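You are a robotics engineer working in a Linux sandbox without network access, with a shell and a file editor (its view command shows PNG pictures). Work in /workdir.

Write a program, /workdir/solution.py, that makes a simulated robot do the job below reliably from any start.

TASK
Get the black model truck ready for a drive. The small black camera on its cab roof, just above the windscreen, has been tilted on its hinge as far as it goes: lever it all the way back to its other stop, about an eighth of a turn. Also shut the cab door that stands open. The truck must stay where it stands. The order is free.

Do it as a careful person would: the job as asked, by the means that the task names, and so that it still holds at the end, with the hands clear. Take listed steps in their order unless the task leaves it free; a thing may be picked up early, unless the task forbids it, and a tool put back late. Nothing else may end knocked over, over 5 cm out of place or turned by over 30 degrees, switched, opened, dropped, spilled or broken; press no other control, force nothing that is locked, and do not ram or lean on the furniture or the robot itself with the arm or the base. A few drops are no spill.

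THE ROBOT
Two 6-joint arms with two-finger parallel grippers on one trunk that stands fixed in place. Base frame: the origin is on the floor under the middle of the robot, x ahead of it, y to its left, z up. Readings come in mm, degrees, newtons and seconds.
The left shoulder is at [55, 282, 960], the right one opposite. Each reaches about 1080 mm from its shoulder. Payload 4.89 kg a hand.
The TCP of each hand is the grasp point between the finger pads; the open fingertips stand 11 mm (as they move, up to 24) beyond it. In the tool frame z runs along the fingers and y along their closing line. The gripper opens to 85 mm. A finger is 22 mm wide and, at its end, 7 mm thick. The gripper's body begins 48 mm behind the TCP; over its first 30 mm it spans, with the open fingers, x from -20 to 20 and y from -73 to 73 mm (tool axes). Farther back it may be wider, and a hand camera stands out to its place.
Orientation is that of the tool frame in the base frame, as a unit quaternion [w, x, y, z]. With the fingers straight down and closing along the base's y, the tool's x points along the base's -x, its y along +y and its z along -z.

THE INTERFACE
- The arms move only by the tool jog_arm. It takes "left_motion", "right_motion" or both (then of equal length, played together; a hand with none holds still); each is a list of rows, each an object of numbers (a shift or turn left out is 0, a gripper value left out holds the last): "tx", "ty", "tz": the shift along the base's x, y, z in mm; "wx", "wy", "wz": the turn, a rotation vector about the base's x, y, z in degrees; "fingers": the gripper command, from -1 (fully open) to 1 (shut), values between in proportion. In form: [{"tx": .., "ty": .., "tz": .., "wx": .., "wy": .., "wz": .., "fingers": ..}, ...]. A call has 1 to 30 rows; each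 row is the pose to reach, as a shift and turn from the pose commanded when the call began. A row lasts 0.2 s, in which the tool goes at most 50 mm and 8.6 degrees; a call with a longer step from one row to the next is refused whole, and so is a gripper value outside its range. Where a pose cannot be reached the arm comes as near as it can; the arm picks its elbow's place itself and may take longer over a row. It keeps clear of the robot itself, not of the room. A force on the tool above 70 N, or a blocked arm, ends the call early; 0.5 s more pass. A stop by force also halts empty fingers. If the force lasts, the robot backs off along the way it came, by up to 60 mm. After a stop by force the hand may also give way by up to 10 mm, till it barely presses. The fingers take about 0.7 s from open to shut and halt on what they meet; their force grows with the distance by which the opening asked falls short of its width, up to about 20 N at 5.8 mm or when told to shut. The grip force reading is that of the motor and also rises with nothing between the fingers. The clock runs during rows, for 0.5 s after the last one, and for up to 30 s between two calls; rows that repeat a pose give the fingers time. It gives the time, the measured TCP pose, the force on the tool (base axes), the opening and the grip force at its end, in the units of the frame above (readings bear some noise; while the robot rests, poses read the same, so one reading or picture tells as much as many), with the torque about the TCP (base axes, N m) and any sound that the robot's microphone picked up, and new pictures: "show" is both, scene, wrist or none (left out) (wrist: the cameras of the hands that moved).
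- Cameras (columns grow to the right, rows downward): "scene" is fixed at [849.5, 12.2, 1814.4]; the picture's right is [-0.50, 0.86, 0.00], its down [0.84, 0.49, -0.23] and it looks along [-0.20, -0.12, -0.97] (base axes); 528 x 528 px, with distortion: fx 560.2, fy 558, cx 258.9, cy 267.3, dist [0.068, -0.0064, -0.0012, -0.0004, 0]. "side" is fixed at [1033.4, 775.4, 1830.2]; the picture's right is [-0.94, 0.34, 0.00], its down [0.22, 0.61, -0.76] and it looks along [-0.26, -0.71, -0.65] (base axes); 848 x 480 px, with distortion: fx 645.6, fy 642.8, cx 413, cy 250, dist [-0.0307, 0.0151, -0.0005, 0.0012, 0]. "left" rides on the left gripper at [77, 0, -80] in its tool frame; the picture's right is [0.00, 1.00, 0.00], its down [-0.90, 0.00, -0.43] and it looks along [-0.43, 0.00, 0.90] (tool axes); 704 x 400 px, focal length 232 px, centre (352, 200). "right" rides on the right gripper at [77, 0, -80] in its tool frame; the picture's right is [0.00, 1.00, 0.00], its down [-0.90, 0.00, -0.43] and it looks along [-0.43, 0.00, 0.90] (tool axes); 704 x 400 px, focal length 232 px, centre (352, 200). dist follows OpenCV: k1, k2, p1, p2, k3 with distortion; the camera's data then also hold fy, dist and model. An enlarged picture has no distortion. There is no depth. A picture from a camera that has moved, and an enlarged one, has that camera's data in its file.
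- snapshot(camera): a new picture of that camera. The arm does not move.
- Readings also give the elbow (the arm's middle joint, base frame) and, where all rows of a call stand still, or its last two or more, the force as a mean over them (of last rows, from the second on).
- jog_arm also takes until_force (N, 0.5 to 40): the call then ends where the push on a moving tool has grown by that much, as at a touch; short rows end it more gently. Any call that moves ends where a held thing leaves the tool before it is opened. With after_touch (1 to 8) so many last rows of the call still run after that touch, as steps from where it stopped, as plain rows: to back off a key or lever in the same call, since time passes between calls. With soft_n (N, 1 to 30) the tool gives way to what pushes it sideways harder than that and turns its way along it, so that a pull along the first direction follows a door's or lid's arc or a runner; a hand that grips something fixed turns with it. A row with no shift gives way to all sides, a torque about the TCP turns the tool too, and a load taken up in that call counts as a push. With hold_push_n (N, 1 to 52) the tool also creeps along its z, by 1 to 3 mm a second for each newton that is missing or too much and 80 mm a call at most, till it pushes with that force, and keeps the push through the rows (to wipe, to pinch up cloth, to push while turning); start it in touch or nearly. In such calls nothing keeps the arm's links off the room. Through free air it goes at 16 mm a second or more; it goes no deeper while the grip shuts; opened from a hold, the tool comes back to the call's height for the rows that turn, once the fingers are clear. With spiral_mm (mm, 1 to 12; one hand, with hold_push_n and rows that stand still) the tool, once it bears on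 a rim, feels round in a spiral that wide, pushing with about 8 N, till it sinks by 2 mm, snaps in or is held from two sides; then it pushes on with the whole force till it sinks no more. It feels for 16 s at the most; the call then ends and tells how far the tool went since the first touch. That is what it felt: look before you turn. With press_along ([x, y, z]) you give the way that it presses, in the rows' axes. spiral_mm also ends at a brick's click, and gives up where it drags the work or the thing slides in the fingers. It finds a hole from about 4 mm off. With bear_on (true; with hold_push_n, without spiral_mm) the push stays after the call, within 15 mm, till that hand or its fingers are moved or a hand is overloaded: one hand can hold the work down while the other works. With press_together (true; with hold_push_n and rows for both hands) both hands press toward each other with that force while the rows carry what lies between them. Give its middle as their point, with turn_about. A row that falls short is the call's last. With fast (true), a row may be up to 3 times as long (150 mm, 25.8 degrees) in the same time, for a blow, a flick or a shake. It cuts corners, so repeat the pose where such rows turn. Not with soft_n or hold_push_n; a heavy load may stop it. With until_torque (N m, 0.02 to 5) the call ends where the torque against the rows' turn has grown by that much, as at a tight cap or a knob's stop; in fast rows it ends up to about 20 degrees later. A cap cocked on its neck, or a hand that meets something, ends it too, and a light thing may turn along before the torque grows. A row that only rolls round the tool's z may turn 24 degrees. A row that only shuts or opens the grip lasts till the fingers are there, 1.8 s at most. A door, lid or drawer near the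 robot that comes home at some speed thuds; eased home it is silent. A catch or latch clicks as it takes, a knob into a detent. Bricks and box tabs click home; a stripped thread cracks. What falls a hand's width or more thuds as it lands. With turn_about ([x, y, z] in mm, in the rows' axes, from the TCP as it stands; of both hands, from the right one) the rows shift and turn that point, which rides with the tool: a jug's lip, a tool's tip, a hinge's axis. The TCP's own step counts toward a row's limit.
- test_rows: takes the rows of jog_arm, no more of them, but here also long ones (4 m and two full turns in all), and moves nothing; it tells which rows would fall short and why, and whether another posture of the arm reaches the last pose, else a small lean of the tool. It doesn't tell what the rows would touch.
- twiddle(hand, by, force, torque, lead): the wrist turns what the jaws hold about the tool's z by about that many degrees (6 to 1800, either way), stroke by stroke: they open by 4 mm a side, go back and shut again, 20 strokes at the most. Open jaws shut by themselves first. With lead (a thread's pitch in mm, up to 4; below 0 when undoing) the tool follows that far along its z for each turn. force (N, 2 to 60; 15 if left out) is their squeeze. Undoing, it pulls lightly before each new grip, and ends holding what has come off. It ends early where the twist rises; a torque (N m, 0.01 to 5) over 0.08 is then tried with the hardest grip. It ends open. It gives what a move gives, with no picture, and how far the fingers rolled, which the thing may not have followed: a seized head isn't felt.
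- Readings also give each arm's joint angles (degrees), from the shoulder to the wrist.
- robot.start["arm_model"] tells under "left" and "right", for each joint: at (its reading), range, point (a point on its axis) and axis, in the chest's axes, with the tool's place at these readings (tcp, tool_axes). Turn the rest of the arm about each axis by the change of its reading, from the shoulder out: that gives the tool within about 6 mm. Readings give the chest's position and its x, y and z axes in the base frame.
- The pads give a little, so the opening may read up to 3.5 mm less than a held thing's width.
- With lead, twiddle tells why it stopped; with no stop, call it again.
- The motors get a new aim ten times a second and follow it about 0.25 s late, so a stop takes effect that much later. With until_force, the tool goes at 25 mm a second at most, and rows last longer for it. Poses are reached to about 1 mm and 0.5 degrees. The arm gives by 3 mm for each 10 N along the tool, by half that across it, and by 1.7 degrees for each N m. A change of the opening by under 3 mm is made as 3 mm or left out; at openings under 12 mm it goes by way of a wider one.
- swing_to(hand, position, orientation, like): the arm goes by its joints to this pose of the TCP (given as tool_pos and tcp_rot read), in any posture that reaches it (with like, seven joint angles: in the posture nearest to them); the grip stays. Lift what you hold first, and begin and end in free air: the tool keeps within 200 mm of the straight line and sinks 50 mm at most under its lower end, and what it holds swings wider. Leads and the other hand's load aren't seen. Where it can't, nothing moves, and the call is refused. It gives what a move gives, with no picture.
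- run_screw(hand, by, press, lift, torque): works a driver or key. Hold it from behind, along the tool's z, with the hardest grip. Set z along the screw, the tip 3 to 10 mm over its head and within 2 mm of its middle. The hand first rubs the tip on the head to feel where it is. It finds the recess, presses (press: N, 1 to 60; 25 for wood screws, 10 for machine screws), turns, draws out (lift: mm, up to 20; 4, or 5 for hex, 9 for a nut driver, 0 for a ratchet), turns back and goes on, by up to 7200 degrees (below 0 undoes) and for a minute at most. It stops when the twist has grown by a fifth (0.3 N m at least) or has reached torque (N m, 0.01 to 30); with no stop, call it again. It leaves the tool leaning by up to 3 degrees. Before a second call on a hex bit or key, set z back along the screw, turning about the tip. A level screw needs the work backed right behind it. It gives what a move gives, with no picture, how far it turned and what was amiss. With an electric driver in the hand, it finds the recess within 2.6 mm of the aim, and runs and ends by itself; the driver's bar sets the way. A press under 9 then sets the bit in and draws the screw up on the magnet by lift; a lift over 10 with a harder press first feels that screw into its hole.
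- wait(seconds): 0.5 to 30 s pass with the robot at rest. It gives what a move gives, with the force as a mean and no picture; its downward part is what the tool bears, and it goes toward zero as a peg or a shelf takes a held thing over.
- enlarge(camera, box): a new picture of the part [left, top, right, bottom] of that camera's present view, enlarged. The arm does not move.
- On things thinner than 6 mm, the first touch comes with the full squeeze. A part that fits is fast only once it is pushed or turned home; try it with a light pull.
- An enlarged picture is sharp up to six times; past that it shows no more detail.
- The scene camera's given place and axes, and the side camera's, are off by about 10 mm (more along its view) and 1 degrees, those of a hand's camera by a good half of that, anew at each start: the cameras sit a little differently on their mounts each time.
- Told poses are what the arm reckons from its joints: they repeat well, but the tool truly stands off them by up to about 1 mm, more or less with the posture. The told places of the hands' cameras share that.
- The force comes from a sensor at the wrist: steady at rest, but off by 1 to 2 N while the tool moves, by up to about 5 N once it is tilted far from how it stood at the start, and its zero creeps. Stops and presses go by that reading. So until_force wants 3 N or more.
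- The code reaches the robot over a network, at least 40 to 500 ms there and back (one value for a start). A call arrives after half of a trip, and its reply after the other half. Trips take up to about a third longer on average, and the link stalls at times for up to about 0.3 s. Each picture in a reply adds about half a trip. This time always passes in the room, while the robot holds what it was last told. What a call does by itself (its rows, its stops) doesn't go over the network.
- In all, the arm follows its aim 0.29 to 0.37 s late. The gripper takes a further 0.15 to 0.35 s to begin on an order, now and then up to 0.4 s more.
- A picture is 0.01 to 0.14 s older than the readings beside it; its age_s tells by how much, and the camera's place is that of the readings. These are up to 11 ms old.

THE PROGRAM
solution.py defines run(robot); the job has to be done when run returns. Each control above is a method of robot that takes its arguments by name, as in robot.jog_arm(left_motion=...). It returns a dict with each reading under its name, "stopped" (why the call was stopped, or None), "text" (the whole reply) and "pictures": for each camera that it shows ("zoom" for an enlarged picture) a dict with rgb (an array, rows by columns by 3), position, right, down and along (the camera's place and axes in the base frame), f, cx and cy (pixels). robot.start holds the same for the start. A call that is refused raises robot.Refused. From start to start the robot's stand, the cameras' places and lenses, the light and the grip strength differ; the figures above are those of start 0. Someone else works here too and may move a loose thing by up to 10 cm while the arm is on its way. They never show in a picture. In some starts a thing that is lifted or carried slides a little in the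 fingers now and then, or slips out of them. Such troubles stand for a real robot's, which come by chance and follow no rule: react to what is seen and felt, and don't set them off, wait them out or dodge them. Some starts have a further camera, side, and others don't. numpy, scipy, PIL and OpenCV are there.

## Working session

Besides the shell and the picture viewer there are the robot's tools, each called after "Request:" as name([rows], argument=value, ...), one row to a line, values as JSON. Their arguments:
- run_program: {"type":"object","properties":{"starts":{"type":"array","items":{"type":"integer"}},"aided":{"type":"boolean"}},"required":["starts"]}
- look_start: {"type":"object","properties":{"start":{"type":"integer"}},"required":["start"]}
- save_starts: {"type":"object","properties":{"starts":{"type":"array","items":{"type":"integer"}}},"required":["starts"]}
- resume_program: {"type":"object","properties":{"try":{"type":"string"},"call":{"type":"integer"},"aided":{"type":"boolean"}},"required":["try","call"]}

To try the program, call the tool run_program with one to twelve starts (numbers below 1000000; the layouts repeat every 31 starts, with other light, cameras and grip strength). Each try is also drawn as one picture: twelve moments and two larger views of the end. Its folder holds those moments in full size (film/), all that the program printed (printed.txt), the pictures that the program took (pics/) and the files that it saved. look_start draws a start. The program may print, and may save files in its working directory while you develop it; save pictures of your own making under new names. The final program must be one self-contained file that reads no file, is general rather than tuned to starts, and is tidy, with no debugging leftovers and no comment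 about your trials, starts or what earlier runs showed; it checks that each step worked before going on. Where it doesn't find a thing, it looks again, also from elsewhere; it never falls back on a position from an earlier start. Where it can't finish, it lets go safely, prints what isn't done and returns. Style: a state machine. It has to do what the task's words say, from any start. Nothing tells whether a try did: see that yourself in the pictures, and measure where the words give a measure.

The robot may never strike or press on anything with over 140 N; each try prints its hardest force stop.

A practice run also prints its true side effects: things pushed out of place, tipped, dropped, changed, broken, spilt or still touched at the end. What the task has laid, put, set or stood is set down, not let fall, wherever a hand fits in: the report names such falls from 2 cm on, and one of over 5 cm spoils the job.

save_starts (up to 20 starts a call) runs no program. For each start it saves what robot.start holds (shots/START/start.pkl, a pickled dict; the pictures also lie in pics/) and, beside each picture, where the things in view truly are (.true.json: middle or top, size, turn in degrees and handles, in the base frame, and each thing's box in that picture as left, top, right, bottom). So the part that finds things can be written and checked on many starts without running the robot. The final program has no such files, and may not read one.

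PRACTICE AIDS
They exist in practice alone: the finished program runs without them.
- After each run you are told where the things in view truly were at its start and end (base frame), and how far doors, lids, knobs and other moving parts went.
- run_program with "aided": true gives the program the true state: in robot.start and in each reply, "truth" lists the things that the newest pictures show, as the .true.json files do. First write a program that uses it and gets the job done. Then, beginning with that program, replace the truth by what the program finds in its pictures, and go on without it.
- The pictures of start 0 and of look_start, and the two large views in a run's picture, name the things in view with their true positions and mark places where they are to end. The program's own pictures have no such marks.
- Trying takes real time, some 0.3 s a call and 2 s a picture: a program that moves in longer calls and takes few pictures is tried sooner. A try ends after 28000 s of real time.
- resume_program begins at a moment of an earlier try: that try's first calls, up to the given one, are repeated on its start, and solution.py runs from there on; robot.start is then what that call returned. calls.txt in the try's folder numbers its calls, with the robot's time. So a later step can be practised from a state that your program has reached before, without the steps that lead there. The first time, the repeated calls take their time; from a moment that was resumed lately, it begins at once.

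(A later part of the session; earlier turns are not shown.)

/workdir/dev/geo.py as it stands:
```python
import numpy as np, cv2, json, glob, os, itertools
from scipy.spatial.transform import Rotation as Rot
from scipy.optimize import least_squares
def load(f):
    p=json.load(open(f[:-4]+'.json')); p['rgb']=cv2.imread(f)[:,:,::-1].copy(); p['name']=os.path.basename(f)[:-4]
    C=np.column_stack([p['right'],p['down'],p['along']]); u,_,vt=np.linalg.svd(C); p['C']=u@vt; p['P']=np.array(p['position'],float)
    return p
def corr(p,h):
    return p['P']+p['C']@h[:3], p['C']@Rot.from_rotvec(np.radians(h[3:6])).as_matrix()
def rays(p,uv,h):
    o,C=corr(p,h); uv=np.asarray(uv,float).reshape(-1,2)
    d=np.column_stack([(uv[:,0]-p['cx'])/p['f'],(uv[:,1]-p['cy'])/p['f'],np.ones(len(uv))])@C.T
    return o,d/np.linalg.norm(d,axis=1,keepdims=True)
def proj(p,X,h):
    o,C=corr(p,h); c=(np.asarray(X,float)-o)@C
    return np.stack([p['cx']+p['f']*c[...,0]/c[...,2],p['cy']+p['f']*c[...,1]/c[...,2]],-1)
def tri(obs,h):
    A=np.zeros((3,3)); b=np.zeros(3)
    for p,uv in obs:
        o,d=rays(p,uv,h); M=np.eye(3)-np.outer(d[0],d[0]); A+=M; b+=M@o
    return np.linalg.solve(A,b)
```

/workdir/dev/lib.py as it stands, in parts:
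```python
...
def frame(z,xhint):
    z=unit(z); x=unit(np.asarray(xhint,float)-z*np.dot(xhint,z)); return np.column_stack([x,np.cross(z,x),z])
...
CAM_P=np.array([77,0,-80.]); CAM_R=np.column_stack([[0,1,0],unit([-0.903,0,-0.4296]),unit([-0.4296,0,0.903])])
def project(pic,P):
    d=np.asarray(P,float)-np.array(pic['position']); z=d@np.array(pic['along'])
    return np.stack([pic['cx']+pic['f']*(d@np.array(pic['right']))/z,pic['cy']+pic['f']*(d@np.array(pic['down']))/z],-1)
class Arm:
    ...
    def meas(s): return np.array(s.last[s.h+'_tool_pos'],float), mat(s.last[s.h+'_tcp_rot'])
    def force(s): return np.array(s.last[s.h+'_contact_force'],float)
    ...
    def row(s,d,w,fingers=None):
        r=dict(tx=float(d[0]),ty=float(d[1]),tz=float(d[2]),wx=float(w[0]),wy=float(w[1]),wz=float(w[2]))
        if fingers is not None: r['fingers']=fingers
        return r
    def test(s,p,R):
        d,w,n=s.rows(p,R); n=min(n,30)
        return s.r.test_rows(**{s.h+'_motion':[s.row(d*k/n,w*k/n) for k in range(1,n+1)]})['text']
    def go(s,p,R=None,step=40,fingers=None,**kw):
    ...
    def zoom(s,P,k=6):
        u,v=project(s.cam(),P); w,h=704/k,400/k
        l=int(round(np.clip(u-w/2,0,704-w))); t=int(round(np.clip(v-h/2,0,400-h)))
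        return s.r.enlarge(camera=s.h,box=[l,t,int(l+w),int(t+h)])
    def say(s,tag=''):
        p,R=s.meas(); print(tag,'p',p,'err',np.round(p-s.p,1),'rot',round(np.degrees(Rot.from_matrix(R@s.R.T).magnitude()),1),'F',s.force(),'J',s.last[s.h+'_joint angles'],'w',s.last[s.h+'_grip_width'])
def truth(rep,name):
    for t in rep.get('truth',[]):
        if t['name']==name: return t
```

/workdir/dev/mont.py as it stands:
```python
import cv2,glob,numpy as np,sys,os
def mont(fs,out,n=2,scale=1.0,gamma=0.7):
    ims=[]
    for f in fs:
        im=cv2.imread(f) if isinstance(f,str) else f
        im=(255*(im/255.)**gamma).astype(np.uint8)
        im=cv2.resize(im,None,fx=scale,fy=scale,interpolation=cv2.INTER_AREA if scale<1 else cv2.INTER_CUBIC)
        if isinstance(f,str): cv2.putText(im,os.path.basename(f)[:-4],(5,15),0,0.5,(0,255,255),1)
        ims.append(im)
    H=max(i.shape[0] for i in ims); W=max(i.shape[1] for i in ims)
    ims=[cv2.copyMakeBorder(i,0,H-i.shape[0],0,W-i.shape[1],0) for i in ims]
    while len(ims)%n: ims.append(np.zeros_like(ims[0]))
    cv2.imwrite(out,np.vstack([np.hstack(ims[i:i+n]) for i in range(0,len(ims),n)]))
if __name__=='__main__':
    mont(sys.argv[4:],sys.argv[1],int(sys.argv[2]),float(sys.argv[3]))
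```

View /workdir/m1.png

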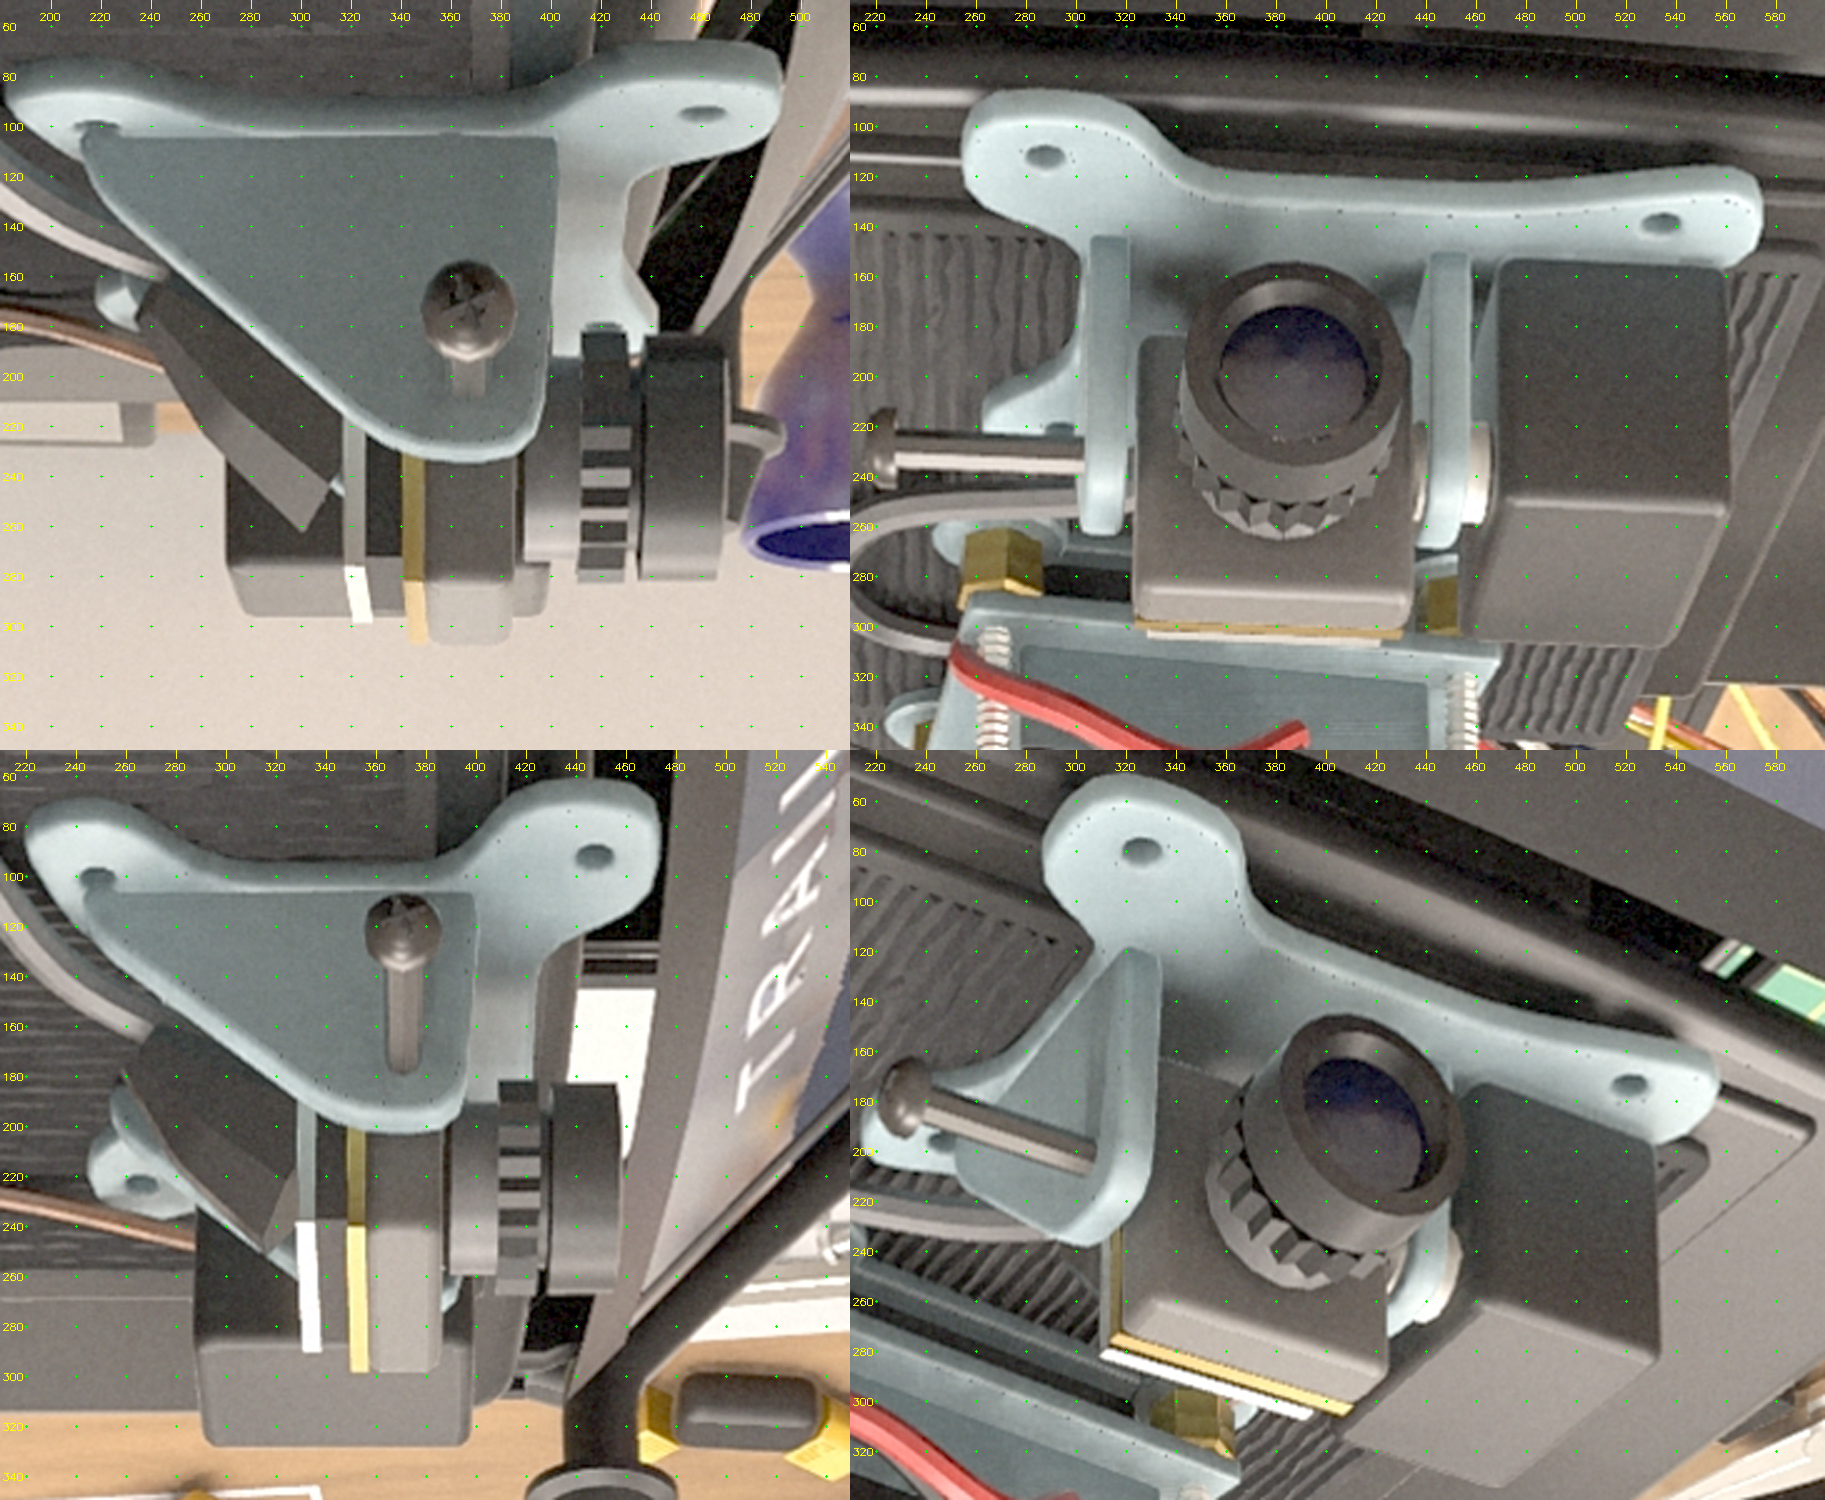

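```bash
cd /workdir/dev; cat > ba3.py <<'E'
from geo import *
d='/workdir/runs/005_start0/pics/'
Z={k:load(d+f'{k:03d}_zoom.png') for k in (48,50,53,55,58,60)}
pts={
'hole_fn':{48:(447.5,92),50:(460,95),53:(393,64),55:(326,80),58:(287.5,112),60:(477,108)},
'hole_ff':{53:(492,206),55:(521.5,173.5),58:(534,138.5)},
'hole_rn':{48:(248.5,101),50:(219,100.5),60:(276,68)},
'hole_rf':{48:(265.5,223),60:(222,196)},
'screw':{48:(370.5,123),50:(367,173),53:(274,146),55:(232,178),58:(223,228),60:(428,124)},
'lens':{55:(417,185),58:(386.5,196.5),48:(457.5,223),50:(469,232)},
'pcb_near':{48:(352,240),50:(345,282),55:(315,275),58:(323,299)},
'pcb_far':{48:(353,297),50:(347,306),55:(410,304),58:(430,302)},
'white_near':{48:(332,238),50:(321,276),55:(311,281),58:(328,304)},
'white_far':{48:(334,290),50:(324,298),55:(394,306),58:(421,306)},
'body_top_front_near':{48:(386,239),50:(386,282),55:(332,261),58:(326,285)},
'body_top_front_far':{48:(386,297),50:(383,306),55:(424,287),58:(433,288)},
}
good=['hole_fn','hole_ff','hole_rn','hole_rf','screw']
def res(h):
    r=[]
    for n in good:
        obs=[(Z[k],uv) for k,uv in pts[n].items()]; X=tri(obs,h)
        r+= [proj(p,X,h)-uv for p,uv in obs]
    return np.concatenate(r+[h[:3]/5*3,h[3:]/0.5*3])
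h=least_squares(res,np.zeros(6),loss='soft_l1',f_scale=2).x
print(np.round(h,2))
h=np.load('h0.npy')
S=tri([(Z[k],uv) for k,uv in pts['screw'].items()],h)
for n in pts:
    obs=[(Z[k],uv) for k,uv in pts[n].items()]; X=tri(obs,h)
    print(n,np.round(X,1),np.round(X-S+[-19.9,0,0],1),np.round([np.linalg.norm(proj(p,X,h)-uv) for p,uv in obs],1))
E
python ba3.py
```

```text
[-1.44 -2.13 -0.98 -0.03 -0.59 -0.16]
hole_fn [938.7  -3.6 923.9] [-12.2   9.9 -10.4] [0.9 1.5 0.1 1.  0.5 0.4]
hole_ff [970.1  -6.4 924.1] [ 19.1   7.1 -10.2] [0.2 0.7 0.5]
hole_rn [940.2 -29.5 924.1] [-10.8 -15.9 -10.2] [0.6 1.3 0.6]
hole_rf [967.3 -29.1 923.9] [ 16.4 -15.6 -10.4] [0.4 0.5]
screw [931.  -13.5 934.3] [-19.9   0.    0. ] [1.3 1.7 1.6 1.7 1.2 0.3]
lens [950.7  -1.8 935.4] [-0.3 11.7  1.1] [0.4 2.9 1.4 1.5]
pcb_near [944.  -15.9 942.2] [-6.9 -2.4  7.9] [0.7 1.  0.6 0.4]
pcb_far [958.1 -15.9 942.1] [ 7.1 -2.4  7.8] [0.8 0.8 1.5 1. ]
white_near [944.8 -18.6 941.5] [-6.1 -5.1  7.2] [1.2 1.2 0.9 1.2]
white_far [957.3 -18.6 941.4] [ 6.3 -5.1  7.1] [0.7 1.4 1.3 1.1]
body_top_front_near [944.  -11.5 942.4] [-6.9  2.   8.1] [2.4 1.  1.8 1.5]
body_top_front_far [957.7 -11.5 942.2] [6.8 2.1 7.9] [1.4 1.4 0.9 1.3]
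```

```bash
cd /workdir; cat dev/lib.py > solution.py; cat >> solution.py <<'E'
def Rx(a): return Rot.from_euler('x',a,degrees=True).as_matrix()
def Rz(a): return Rot.from_euler('z',a,degrees=True).as_matrix()
def dirn(az,el):
    az,el=np.radians([az,el]); return np.array([np.cos(el)*np.cos(az),np.cos(el)*np.sin(az),-np.sin(el)])
def door(r):
    return [(t['now'],t['pivot']) for t in r.get('truth',[]) if t['name']=='cab door']
def views(a,pt,L,k):
    for az,el,dist,bias in L:
        look=dirn(az,el); cp=pt-look*dist
        R=frame(dirn(az,el-bias+25.4),-dirn(az,el-bias+25.4-90)); p=cp-R@CAM_P
        t=a.test(p,R)
        if 'every' not in t: print(az,el,t); continue
        a.go(p,R,show='wrist'); a.zoom(pt,k)
def run(robot):
    piv=np.array(truth(robot.start,'truck camera')['pivot'])+[0,-0.3,-0.3]
    hinge=np.array(truth(robot.start,'cab door')['pivot'])
    a=Arm(robot,'left')
    DV=[(-40,50,260,10),(0,45,240,10),(-20,25,220,10),(-60,40,260,10)]
    views(a,hinge+[-15,-35,10],DV,2.5)
    R0=frame(dirn(0,30),[0,0,-1]); e=np.array([-11,0,24.])
    def pose(th,off=0):
        R=Rz(-0.6*max(th,0))@R0; c=hinge+Rz(-th)@np.array([-1-off,-57,0])
        return c-R@e,R
    p,R=pose(50,30); print(a.test(p,R))
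    a.go(p+[-20,15,100],R,fingers=1); a.go(p,R,show='wrist'); a.say(); f0=a.force()
    for off in (8,4,2,0):
        r=a.go(*pose(50,off),step=10,show='wrist'); print(off,np.round(a.force()-f0,1),door(r))
    for th in list(range(45,9,-5))+list(range(8,-9,-1)):
        r=a.go(*pose(th),step=3,show='wrist'); print(th,np.round(a.force()-f0,1),door(r),np.round(a.meas()[0]-a.p,1),[l for l in r['text'].split('\n') if 'ound' in l or 'click' in l])
        if th in (45,20): robot.enlarge(camera='side',box=[240,300,420,460])
        if np.linalg.norm(a.force()-f0)>9: break
    robot.enlarge(camera='side',box=[240,300,420,460])
    r=a.go(*pose(0,30),step=10,show='wrist'); print(door(r))
    a.go(a.p+[-30,0,120])
    views(a,hinge+[-15,-35,10],DV,2.5)
E
```

```text
(no output)
```

Request:
run_program(starts=[0], aided=true)

```text
start 0: the program ran to its end; ended at 70 s after 58 calls; force stops 0; side effects: none; picture: runs/006_start0/film.png
truly, at the start (base frame, mm): truck camera middle [951.0, -8.0, 938.0], turned to 48.0 degrees (shut 0.0, open 48.0); cab door middle [859.0, 4.0, 862.0], turned to 50.0 degrees (shut 0.0, open 65.0); front wheel middle [882.0, 72.0, 796.0], turned to 0.0 degrees (shut 0.0, open 360.0)
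truly, at the end (base frame, mm): truck camera middle [952.0, -8.0, 938.0], turned to 48.0 degrees (shut 0.0, open 48.0); cab door middle [892.0, -8.0, 862.0], turned to 0.0 degrees (shut 0.0, open 65.0); cooling fan middle [951.0, -53.0, 946.0], turned to 0.0 degrees (shut 0.0, open 360.0); video aerial middle [968.0, -52.0, 961.0], turned to 0.0 degrees (shut -50.0, open 50.0); front wheel middle [883.0, 72.0, 796.0], turned to -0.6 degrees (shut 0.0, open 360.0); video lead middle [950.0, -90.0, 935.0], turned to 0.2 degrees (shut -50.0, open 50.0); model truck middle [944.0, -62.0, 867.0], turned -90.0 degrees; video loom middle [938.0, -101.0, 898.0], turned to -0.0 degrees (shut -25.0, open 25.0); motor lead middle [898.0, -115.0, 863.0], turned to -0.0 degrees (shut 0.0, open 60.0); cab door middle [1012.0, -8.0, 862.0], turned to 0.0 degrees (shut 0.0, open 65.0); battery socket middle [922.0, -144.0, 869.0], turned to 0.0 degrees (shut -25.0, open 0.0); jumper wires middle [1004.0, -117.0, 894.0], turned to -0.2 degrees (shut -50.0, open 50.0); front wheel middle [1022.0, 72.0, 796.0], turned to -0.6 degrees (shut 0.0, open 360.0); radio aerial middle [874.0, -177.0, 858.0], turned to 1.4 degrees (shut -45.0, open 3.0); rear wheel middle [883.0, -133.0, 796.0], turned to -0.6 degrees (shut 0.0, open 360.0); receiver wires middle [1013.0, -153.0, 878.0], turned to -0.2 degrees (shut -30.0, open 30.0)
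truly, parts that move: truck camera turns from 0 (shut) to 48 (open) degrees: 48 at the start, 48 to 48 on the way, 48 at the end; cab door turns from 0 (shut) to 65 (open) degrees: 50 at the start, 50 to 50 on the way, 50 at the end; front wheel turns from 0 (shut) to 360 (open) degrees: 0 at the start, -0.6 to 0 on the way, -0.6 at the end; cab door turns from 0 (shut) to 65 (open) degrees: 50 at the start, 0 to 50 on the way, 0 at the end; cooling fan turns from 0 (shut) to 360 (open) degrees: 0 at the start, 0 to 0 on the way, 0 at the end; video aerial turns from -50 (shut) to 50 (open) degrees: 0 at the start, 0 to 0 on the way, 0 at the end; video lead turns from -50 (shut) to 50 (open) degrees: 0 at the start, 0 to 0.2 on the way, 0.2 at the end; video loom turns from -25 (shut) to 25 (open) degrees: -0 at the start, -0 to -0 on the way, -0 at the end
1  0.1] [(50.0, [888.0, 32.0, 850.0]), (0.0, [1015.0, 32.0, 850.0])]
2 [0.4 0.4 0. ] [(50.0, [888.0, 32.0, 850.0]), (0.0, [1015.0, 32.0, 850.0])]
0 [-0.6  0.7  0.1] [(50.0, [888.0, 32.0, 850.0]), (0.0, [1015.0, 32.0, 850.0])]
45 [-0.5  0.1 -0.1] [(45.8, [888.0, 32.0, 850.0]), (0.0, [1015.0, 32.0, 850.0])] [-0.6  0.8 -0.6] []
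40 [-0.9  0.3 -0.1] [(41.0, [888.0, 32.0, 850.0]), (0.0, [1015.0, 32.0, 850.0])] [-0.6  0.6  0.1] []
35 [-0.8  0.7 -0.1] [(35.5, [888.0, 32.0, 850.0]), (0.0, [1015.0, 32.0, 850.0])] [-0.1 -0.2 -0.4] []
30 [-0.9  0.1  0.1] [(30.8, [888.0, 32.0, 850.0]), (0.0, [1015.0, 32.0, 850.0])] [-0.1  0.2 -0.1] []
25 [-1.   0.2  0.2] [(26.1, [888.0, 32.0, 850.0]), (0.0, [1015.0, 32.0, 850.0])] [-0.7 -0.2  0.4] []
20 [-1.2  0.1 -0.3] [(21.2, [888.0, 32.0, 850.0]), (0.0, [1015.0, 32.0, 850.0])] [-0.5  0.9 -0.2] []
15 [-1.5  0.1  0.3] [(15.8, [888.0, 32.0, 850.0]), (0.0, [1015.0, 32.0, 850.0])] [ 0.1 -0.3  0. ] []
10 [-1.9  0.3  0.2] [(11.5, [888.0, 32.0, 850.0]), (0.0, [1015.0, 32.0, 850.0])] [-0.7  0.1 -0.4] []
8 [-1.4  0.3  0.1] [(9.7, [888.0, 32.0, 850.0]), (0.0, [1015.0, 32.0, 850.0])] [-0.8  0.2 -0.1] []
7 [-1.4  0.6  0.1] [(8.4, [888.0, 32.0, 850.0]), (0.0, [1015.0, 32.0, 850.0])] [-0.6  0.3 -0.1] []
6 [-1.2 -0.1  0.4] [(7.0, [888.0, 32.0, 850.0]), (0.0, [1015.0, 32.0, 850.0])] [ 0.1  0.3 -0.2] []
5 [-1.9  0.6  0.4] [(5.7, [888.0, 32.0, 850.0]), (0.0, [1015.0, 32.0, 850.0])] [0.2 0.  0.1] []
4 [-1.6  0.5  0. ] [(5.7, [888.0, 32.0, 850.0]), (0.0, [1015.0, 32.0, 850.0])] [-0.7  0.5 -0.2] []
3 [-1.8  0.4  0.3] [(4.5, [888.0, 32.0, 850.0]), (0.0, [1015.0, 32.0, 850.0])] [-0.7  0.2 -0.3] []
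2 [-2.3  0.2  0.3] [(0.0, [888.0, 32.0, 850.0]), (0.0, [1015.0, 32.0, 850.0])] [-0.2 -0.1 -0.3] ['heard: click']
1 [-1.8 -0.3  0.5] [(0.0, [888.0, 32.0, 850.0]), (0.0, [1015.0, 32.0, 850.0])] [ 0.2  0.5 -0.1] []
0 [-1.9  0.3 -0.4] [(0.0, [888.0, 32.0, 850.0]), (0.0, [1015.0, 32.0, 850.0])] [0.3 0.3 0. ] []
-1 [-2.   0.4 -0.6] [(0.0, [888.0, 32.0, 850.0]), (0.0, [1015.0, 32.0, 850.0])] [-0.7  0.2  0. ] []
-2 [-3.6  0.7 -0.2] [(-0.0, [888.0, 31.0, 850.0]), (0.0, [1015.0, 31.0, 850.0])] [-0.7  0.   0. ] []
-3 [-8.4  0.8 -0.3] [(-0.0, [888.0, 31.0, 850.0]), (0.0, [1015.0, 31.0, 850.0])] [-1.5 -0.   0. ] []
-4 [-8.9  0.8 -0.1] [(-0.0, [888.0, 31.0, 850.0]), (0.0, [1015.0, 31.0, 850.0])] [-2.2 -0.2  0.1] []
-5 [-10.4   0.1  -0.3] [(-0.0, [888.0, 31.0, 850.0]), (0.0, [1015.0, 31.0, 850.0])] [-2.7 -0.2  0.2] []
[(0.0, [889.0, 31.0, 850.0]), (0.0, [1016.0, 31.0, 850.0])]
```

```bash
cd /workdir; head -8 runs/006_start0/printed.txt; python dev/mont.py m1.png 2 0.9 $(ls runs/006_start0/pics/*zoom.png)
```

```text
every row is in reach
 p [801.7  32.2 852.5] err [ 0.1 -0.1  0. ] rot 0.2 F [ 1.2 -0.5  2. ] J [14.5, 53.6, 0.0, 92.4, 205.3, 76.5, -7.8] w 0.0
8 [-0.9  0.5  0.2] [(50.0, [888.0, 32.0, 850.0]), (0.0, [1015.0, 32.0, 850.0])]
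4 [-0.3  0.1  0.1] [(50.0, [888.0, 32.0, 850.0]), (0.0, [1015.0, 32.0, 850.0])]
2 [0.4 0.4 0. ] [(50.0, [888.0, 32.0, 850.0]), (0.0, [1015.0, 32.0, 850.0])]
0 [-0.6  0.7  0.1] [(50.0, [888.0, 32.0, 850.0]), (0.0, [1015.0, 32.0, 850.0])]
45 [-0.5  0.1 -0.1] [(45.8, [888.0, 32.0, 850.0]), (0.0, [1015.0, 32.0, 850.0])] [-0.6  0.8 -0.6] []
40 [-0.9  0.3 -0.1] [(41.0, [888.0, 32.0, 850.0]), (0.0, [1015.0, 32.0, 850.0])] [-0.6  0.6  0.1] []
```

View /workdir/m1.png

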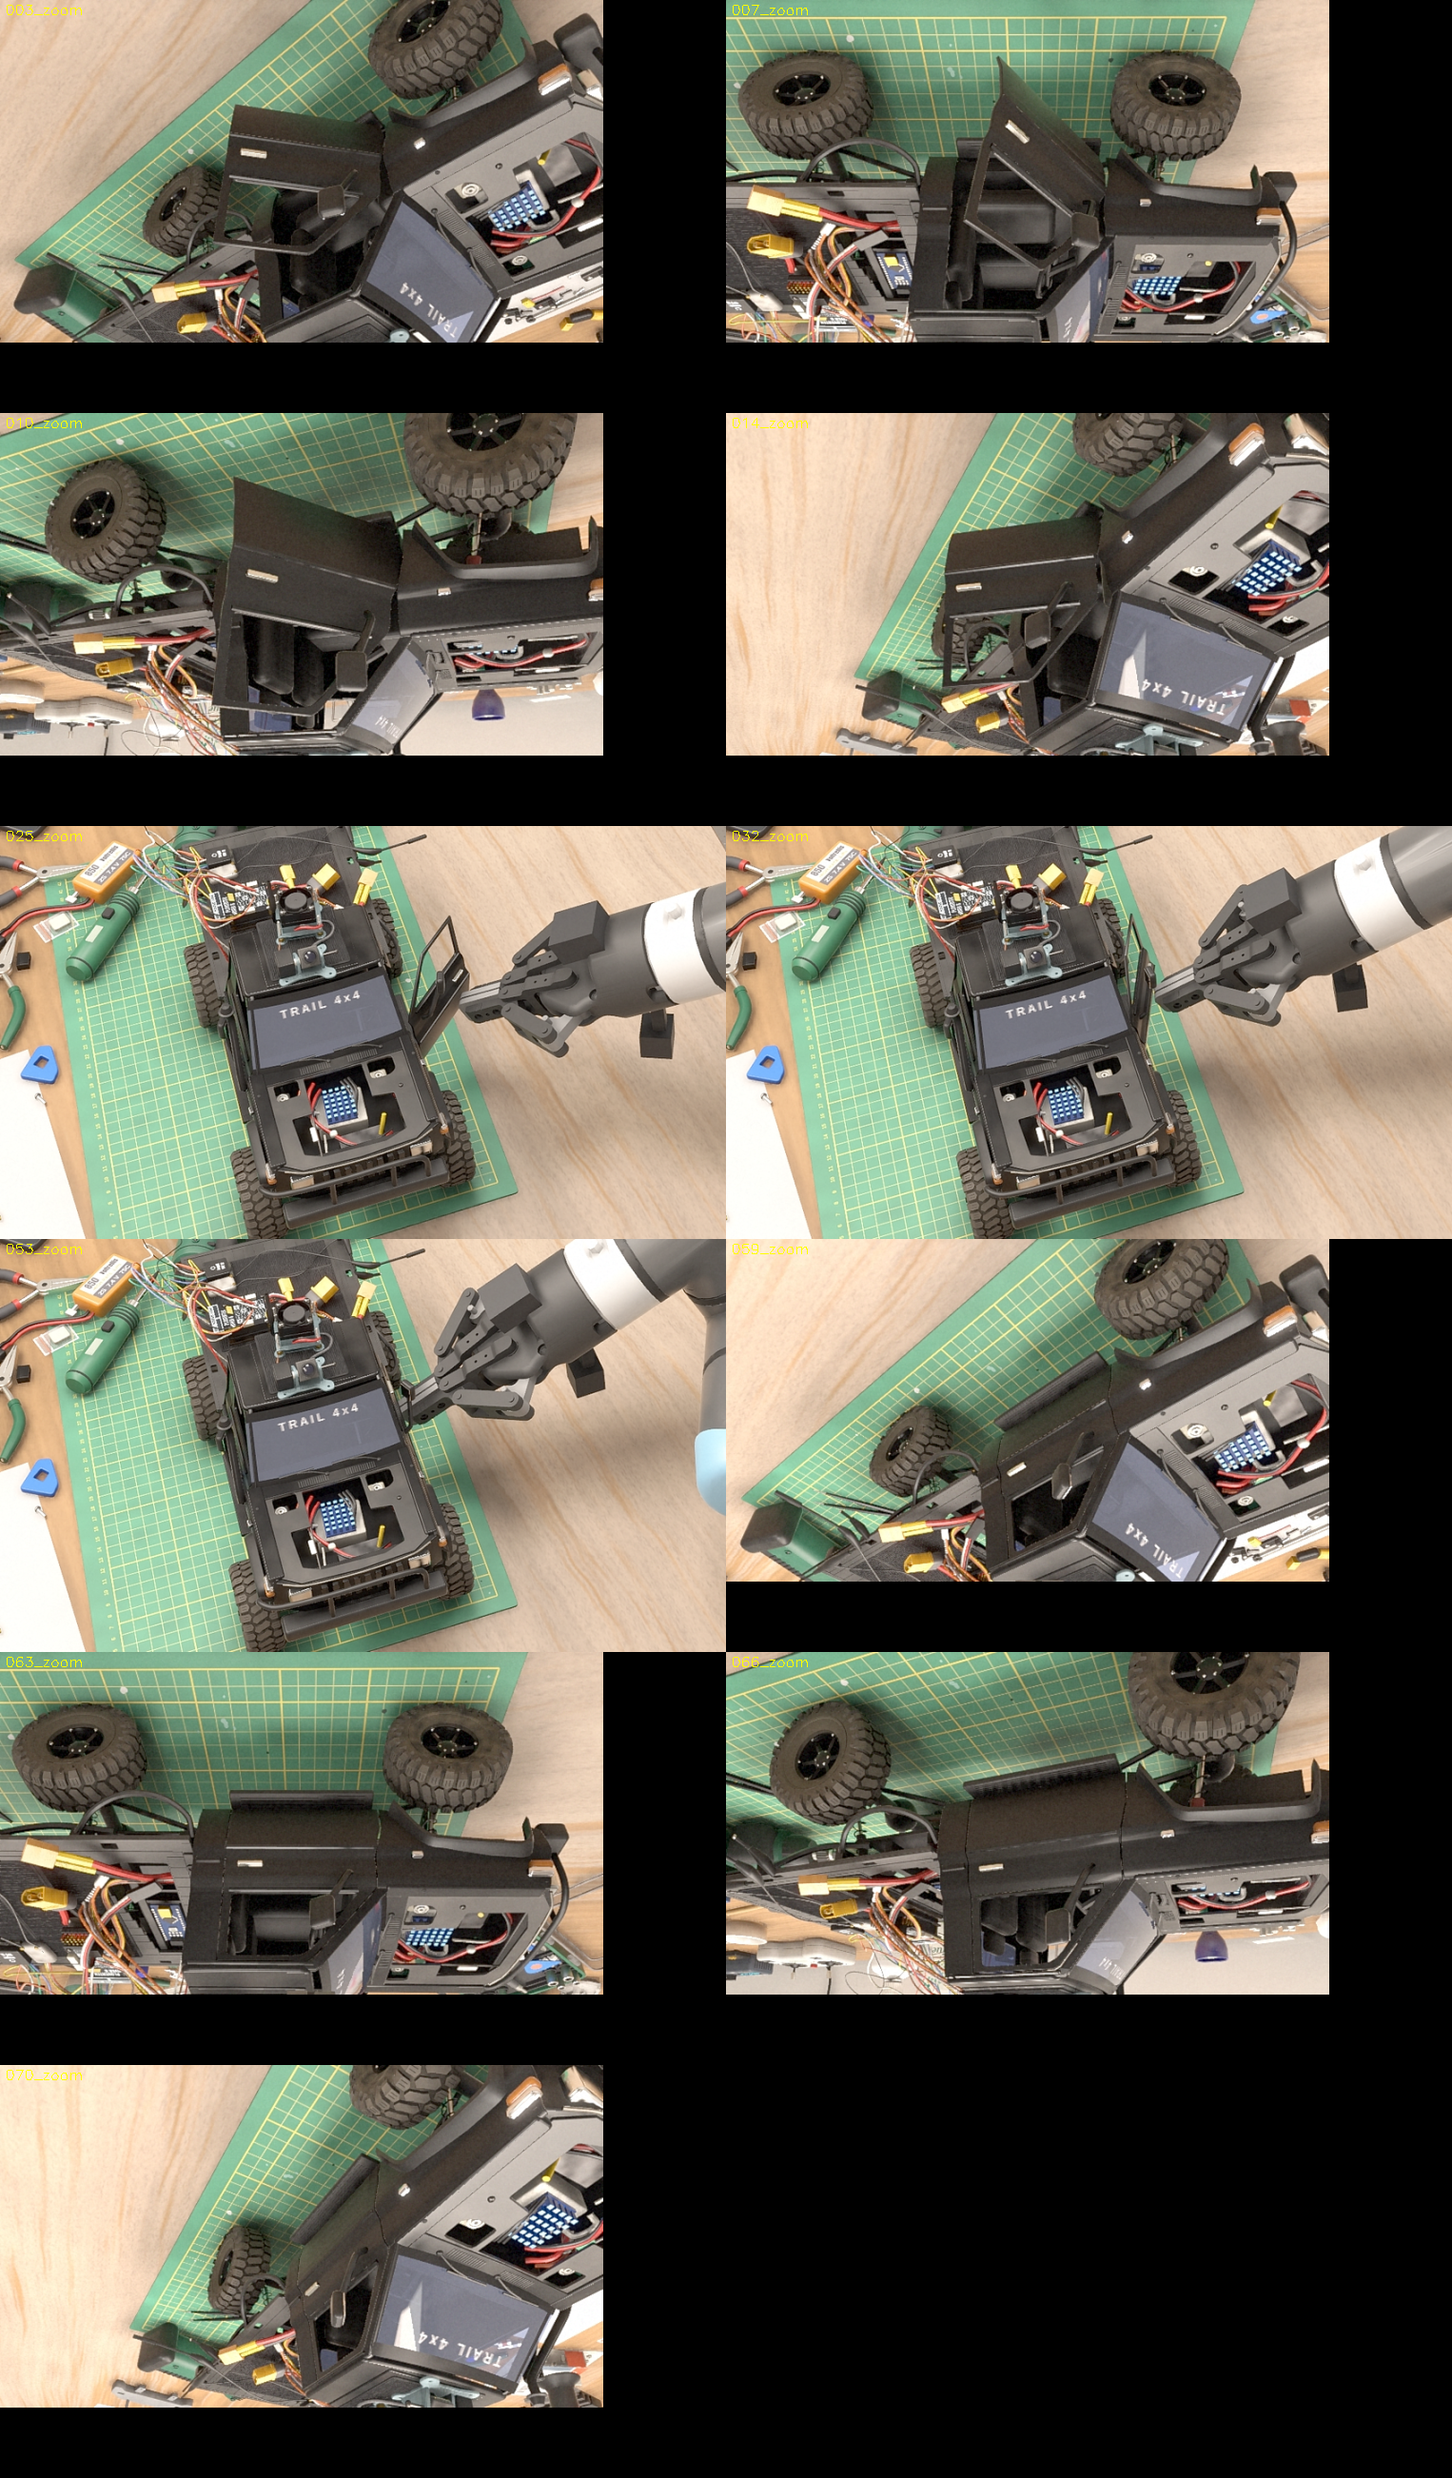

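```bash
cd /workdir/dev; cat > reach.py <<'E'
import pickle,numpy as np
from lib import *
from scipy.optimize import least_squares
st=pickle.load(open('/workdir/shots/0/start.pkl','rb')); M=st['arm_model']; chest=np.array([0,0,960.])
def fk(h,q):
    m=M[h]; p=np.array(m['tcp']); R=np.array(m['tool_axes']).T; pts=[np.array(x,float) for x in m['point']]
    for j in range(6,-1,-1):
        if j==2: continue
        Q=Rot.from_rotvec(np.array(m['axis'][j])*np.radians(q[j]-m['at'][j])).as_matrix(); c=np.array(m['point'][j])
        p=c+Q@(p-c); R=Q@R
    return p+chest,R
def ik(h,p,R,q0=(20,55,0,55,160,100,0)):
    idx=[0,1,3,4,5,6]
    def f(x):
        q=np.zeros(7); q[idx]=x; a,b=fk(h,q); return np.r_[a-p,300*Rot.from_matrix(b@R.T).as_rotvec()]
    s=least_squares(f,np.array(q0,float)[idx]); return s.x,np.linalg.norm(s.fun)
def Rx(a): return Rot.from_euler('x',a,degrees=True).as_matrix()
def dirn(az,el):
    az,el=np.radians([az,el]); return np.array([np.cos(el)*np.cos(az),np.cos(el)*np.sin(az),-np.sin(el)])
if __name__=='__main__':
  for piv in ([951,-9,935],[1001,-9,935],[1001,41,935]):
    for h in ('left','right'):
        for pit,az in ((25,0),(30,0),(35,0),(30,-10),(30,10)):
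            out=[]
            for th,off in ((48,20),(48,0),(0,0),(0,25)):
                R=Rx(th-10)@frame(dirn(az,pit),[0,0,-1]); c=np.array(piv)+Rx(th)@np.array([1,11.7,6.6+off]); p=c-R@[11,0,24]
                x,e=ik(h,p,R); out.append(int(abs(x[2])) if e<1 else -int(e))
            print(piv,h,pit,az,'elbow bend',out)
E
python reach.py
```

```text
[951, -9, 935] left 25 0 elbow bend [35, 38, 59, 58]
[951, -9, 935] left 30 0 elbow bend [31, 35, 58, 58]
[951, -9, 935] left 35 0 elbow bend [26, 31, 57, 56]
[951, -9, 935] left 30 -10 elbow bend [40, 43, 62, 61]
[951, -9, 935] left 30 10 elbow bend [12, 20, 53, 52]
[951, -9, 935] right 25 0 elbow bend [65, 64, 52, 51]
[951, -9, 935] right 30 0 elbow bend [66, 64, 50, 50]
[951, -9, 935] right 35 0 elbow bend [65, 64, 48, 47]
[951, -9, 935] right 30 -10 elbow bend [63, 62, 43, 42]
[951, -9, 935] right 30 10 elbow bend [66, 64, 55, 55]
[1001, -9, 935] left 25 0 elbow bend [-2, 12, 44, 44]
[1001, -9, 935] left 30 0 elbow bend [-9, -2, 44, 43]
[1001, -9, 935] left 35 0 elbow bend [-17, -10, 42, 41]
[1001, -9, 935] left 30 -10 elbow bend [15, 22, 48, 47]
[1001, -9, 935] left 30 10 elbow bend [-31, -23, 37, 36]
[1001, -9, 935] right 25 0 elbow bend [53, 50, 36, 35]
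[1001, -9, 935] right 30 0 elbow bend [53, 51, 34, 33]
[1001, -9, 935] right 35 0 elbow bend [52, 50, 30, 29]
[1001, -9, 935] right 30 -10 elbow bend [50, 48, 21, 20]
[1001, -9, 935] right 30 10 elbow bend [53, 51, 40, 40]
[1001, 41, 935] left 25 0 elbow bend [27, 32, 52, 52]
[1001, 41, 935] left 30 0 elbow bend [22, 28, 52, 51]
[1001, 41, 935] left 35 0 elbow bend [14, 22, 50, 49]
[1001, 41, 935] left 30 -10 elbow bend [33, 36, 55, 54]
[1001, 41, 935] left 30 10 elbow bend [-7, 0, 46, 45]
[1001, 41, 935] right 25 0 elbow bend [45, 42, 20, 19]
[1001, 41, 935] right 30 0 elbow bend [45, 43, 17, 15]
[1001, 41, 935] right 35 0 elbow bend [45, 43, 8, 0]
[1001, 41, 935] right 30 -10 elbow bend [42, 39, -11, -12]
[1001, 41, 935] right 30 10 elbow bend [46, 44, 29, 28]
```

```bash
cd /workdir; cat dev/lib.py > solution.py; cat >> solution.py <<'E'
def Rx(a): return Rot.from_euler('x',a,degrees=True).as_matrix()
def Rz(a): return Rot.from_euler('z',a,degrees=True).as_matrix()
def dirn(az,el):
    az,el=np.radians([az,el]); return np.array([np.cos(el)*np.cos(az),np.cos(el)*np.sin(az),-np.sin(el)])
def door(r):
    return [(t['now'],t['pivot']) for t in r.get('truth',[]) if t['name']=='cab door' and t['pivot'][0]<990]
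def run(robot):
    piv=np.array(truth(robot.start,'truck camera')['pivot'])+[0,-0.3,-0.3]
    hinge=np.array(truth(robot.start,'cab door')['pivot'])
    hand='right' if piv[1]<0 and (piv[0]>980 or robot.start['left_tool_pos'][2]>1150) else 'left'
    sg=1 if hand=='right' else -1
    a=Arm(robot,hand); D={'hand':hand,'piv':piv,'hinge':hinge}
    def keep(n,r):
        p=dict(r['pictures']['zoom']); p['tool']=a.meas(); p['truth']=r.get('truth'); p['width']=a.last[hand+'_grip_width']; D[n]=p
    sc=robot.start['pictures']['scene']; u,v=project(sc,piv)+np.array([9,-7])
    h=sc['f']*100/np.linalg.norm(piv-sc['position'])
    l,t=int(np.clip(u-h,0,528-2*h)),int(np.clip(v-h,0,528-2*h))
    keep('scene',robot.enlarge(camera='scene',box=[l,t,int(l+2*h),int(t+2*h)]))
    def view(n,pt,az,el,dist,pit,k):
        R=frame(dirn(sg*10,pit),[0,0,-1]); p=pt-dirn(az,el)*dist-R@CAM_P
        a.go(p,R); a.say(n); keep(n,a.zoom(pt,k))
    view('far',piv,sg*10,42,290,40,3)
    keep('open',robot.enlarge(camera=hand,box=[211,190,493,350]))
    a.go(a.p,fingers=1); a.go(a.p); keep('shut',robot.enlarge(camera=hand,box=[211,190,493,350]))
    dp=hinge+[-15,-35,10]
    view('door0',dp,0,45,250,45,3)
    def three(tag):
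        view(tag+'a',piv,-30,35,170,32,5); view(tag+'b',piv,25,38,170,32,5); view(tag+'c',piv,0,22,150,28,5)
    three('v0')
    view('door0b',dp,sg*5,50,260,45,3)
    R0=frame(dirn(0,30),[0,0,-1]); e=np.array([-11,0,24.])
    def pose(th,off=0):
        R=Rz(-0.6*max(th,0))@R0; c=hinge+Rz(-th)@np.array([-1-off,-57,0])
        return c-R@e,R
    p,R=pose(50,25)
    a.go(p+[-20,15,100],R); a.go(p,R); a.say('door'); f0=a.force()
    a.go(*pose(50,3),step=10)
    rows=[]
    for th in np.arange(48,7,-4):
        p,R=pose(th); d,w,n=a.rows(p,R); rows.append(a.row(d,w))
    r=a.last=robot.jog_arm(**{hand+'_motion':rows},until_force=4); a.p,a.R=p,R; print(r['stopped']); a.say()
    for th in np.arange(6.5,-6,-1.5):
        r=a.go(*pose(th),step=3); hd=[l for l in r['text'].split('\n') if 'heard' in l]; print(th,np.round(a.force()-f0,1),hd)
        if hd: print({k:v for k,v in r.items() if 'hear' in k or 'sound' in k})
        if hd or np.linalg.norm(a.force()-f0)>5: break
    a.go(*pose(0,30),step=10); a.go(a.p+[-20,0,140])
    view('door1',dp,0,45,250,45,3)
    R0=frame(dirn(sg*10,27),[0,0,-1]); e=np.array([11,0,24.]); beta=10
    def pose(th,off=0,slip=0):
        R=Rx(th-beta)@R0; c=piv+Rx(th)@np.array([1.5,11.7,6.6])+Rx(th-beta)@np.array([0,slip,off])
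        return c-R@e,R
    p,R=pose(48,12,-1)
    a.go(p+[-70,0,70],R); a.go(p+[0,0,20],R); a.go(p,R); a.say('hover'); keep('hover',a.zoom(piv,5)); f0=a.force()
    for th in (48,36,24,12,6,3,0):
        r=a.go(*pose(th,0,1-th/24),step=3); z=a.zoom(piv,5); keep('push%d'%th,z); t=truth(z,'truck camera'); print(th,np.round(a.force()-f0,1),t and (t['now'],t['pivot']),np.round(a.meas()[0]-a.p,1))
    for k in range(8):
        r=a.go(a.p+np.array([0,0.15,-0.7]),show='wrist'); t=truth(r,'truck camera'); print('dn',k,np.round(a.force()-f0,1),t and (t['now'],t['pivot']),np.round(a.meas()[0]-a.p,1))
        if (a.force()-f0)[2]>4: break
    a.go(a.p+[0,0,12],step=6); keep('after',a.zoom(piv,5)); a.go(a.p+[-20,0,40])
    three('v1')
    pickle.dump(D,open('data.pkl','wb'))
E
```

```text
(no output)
```

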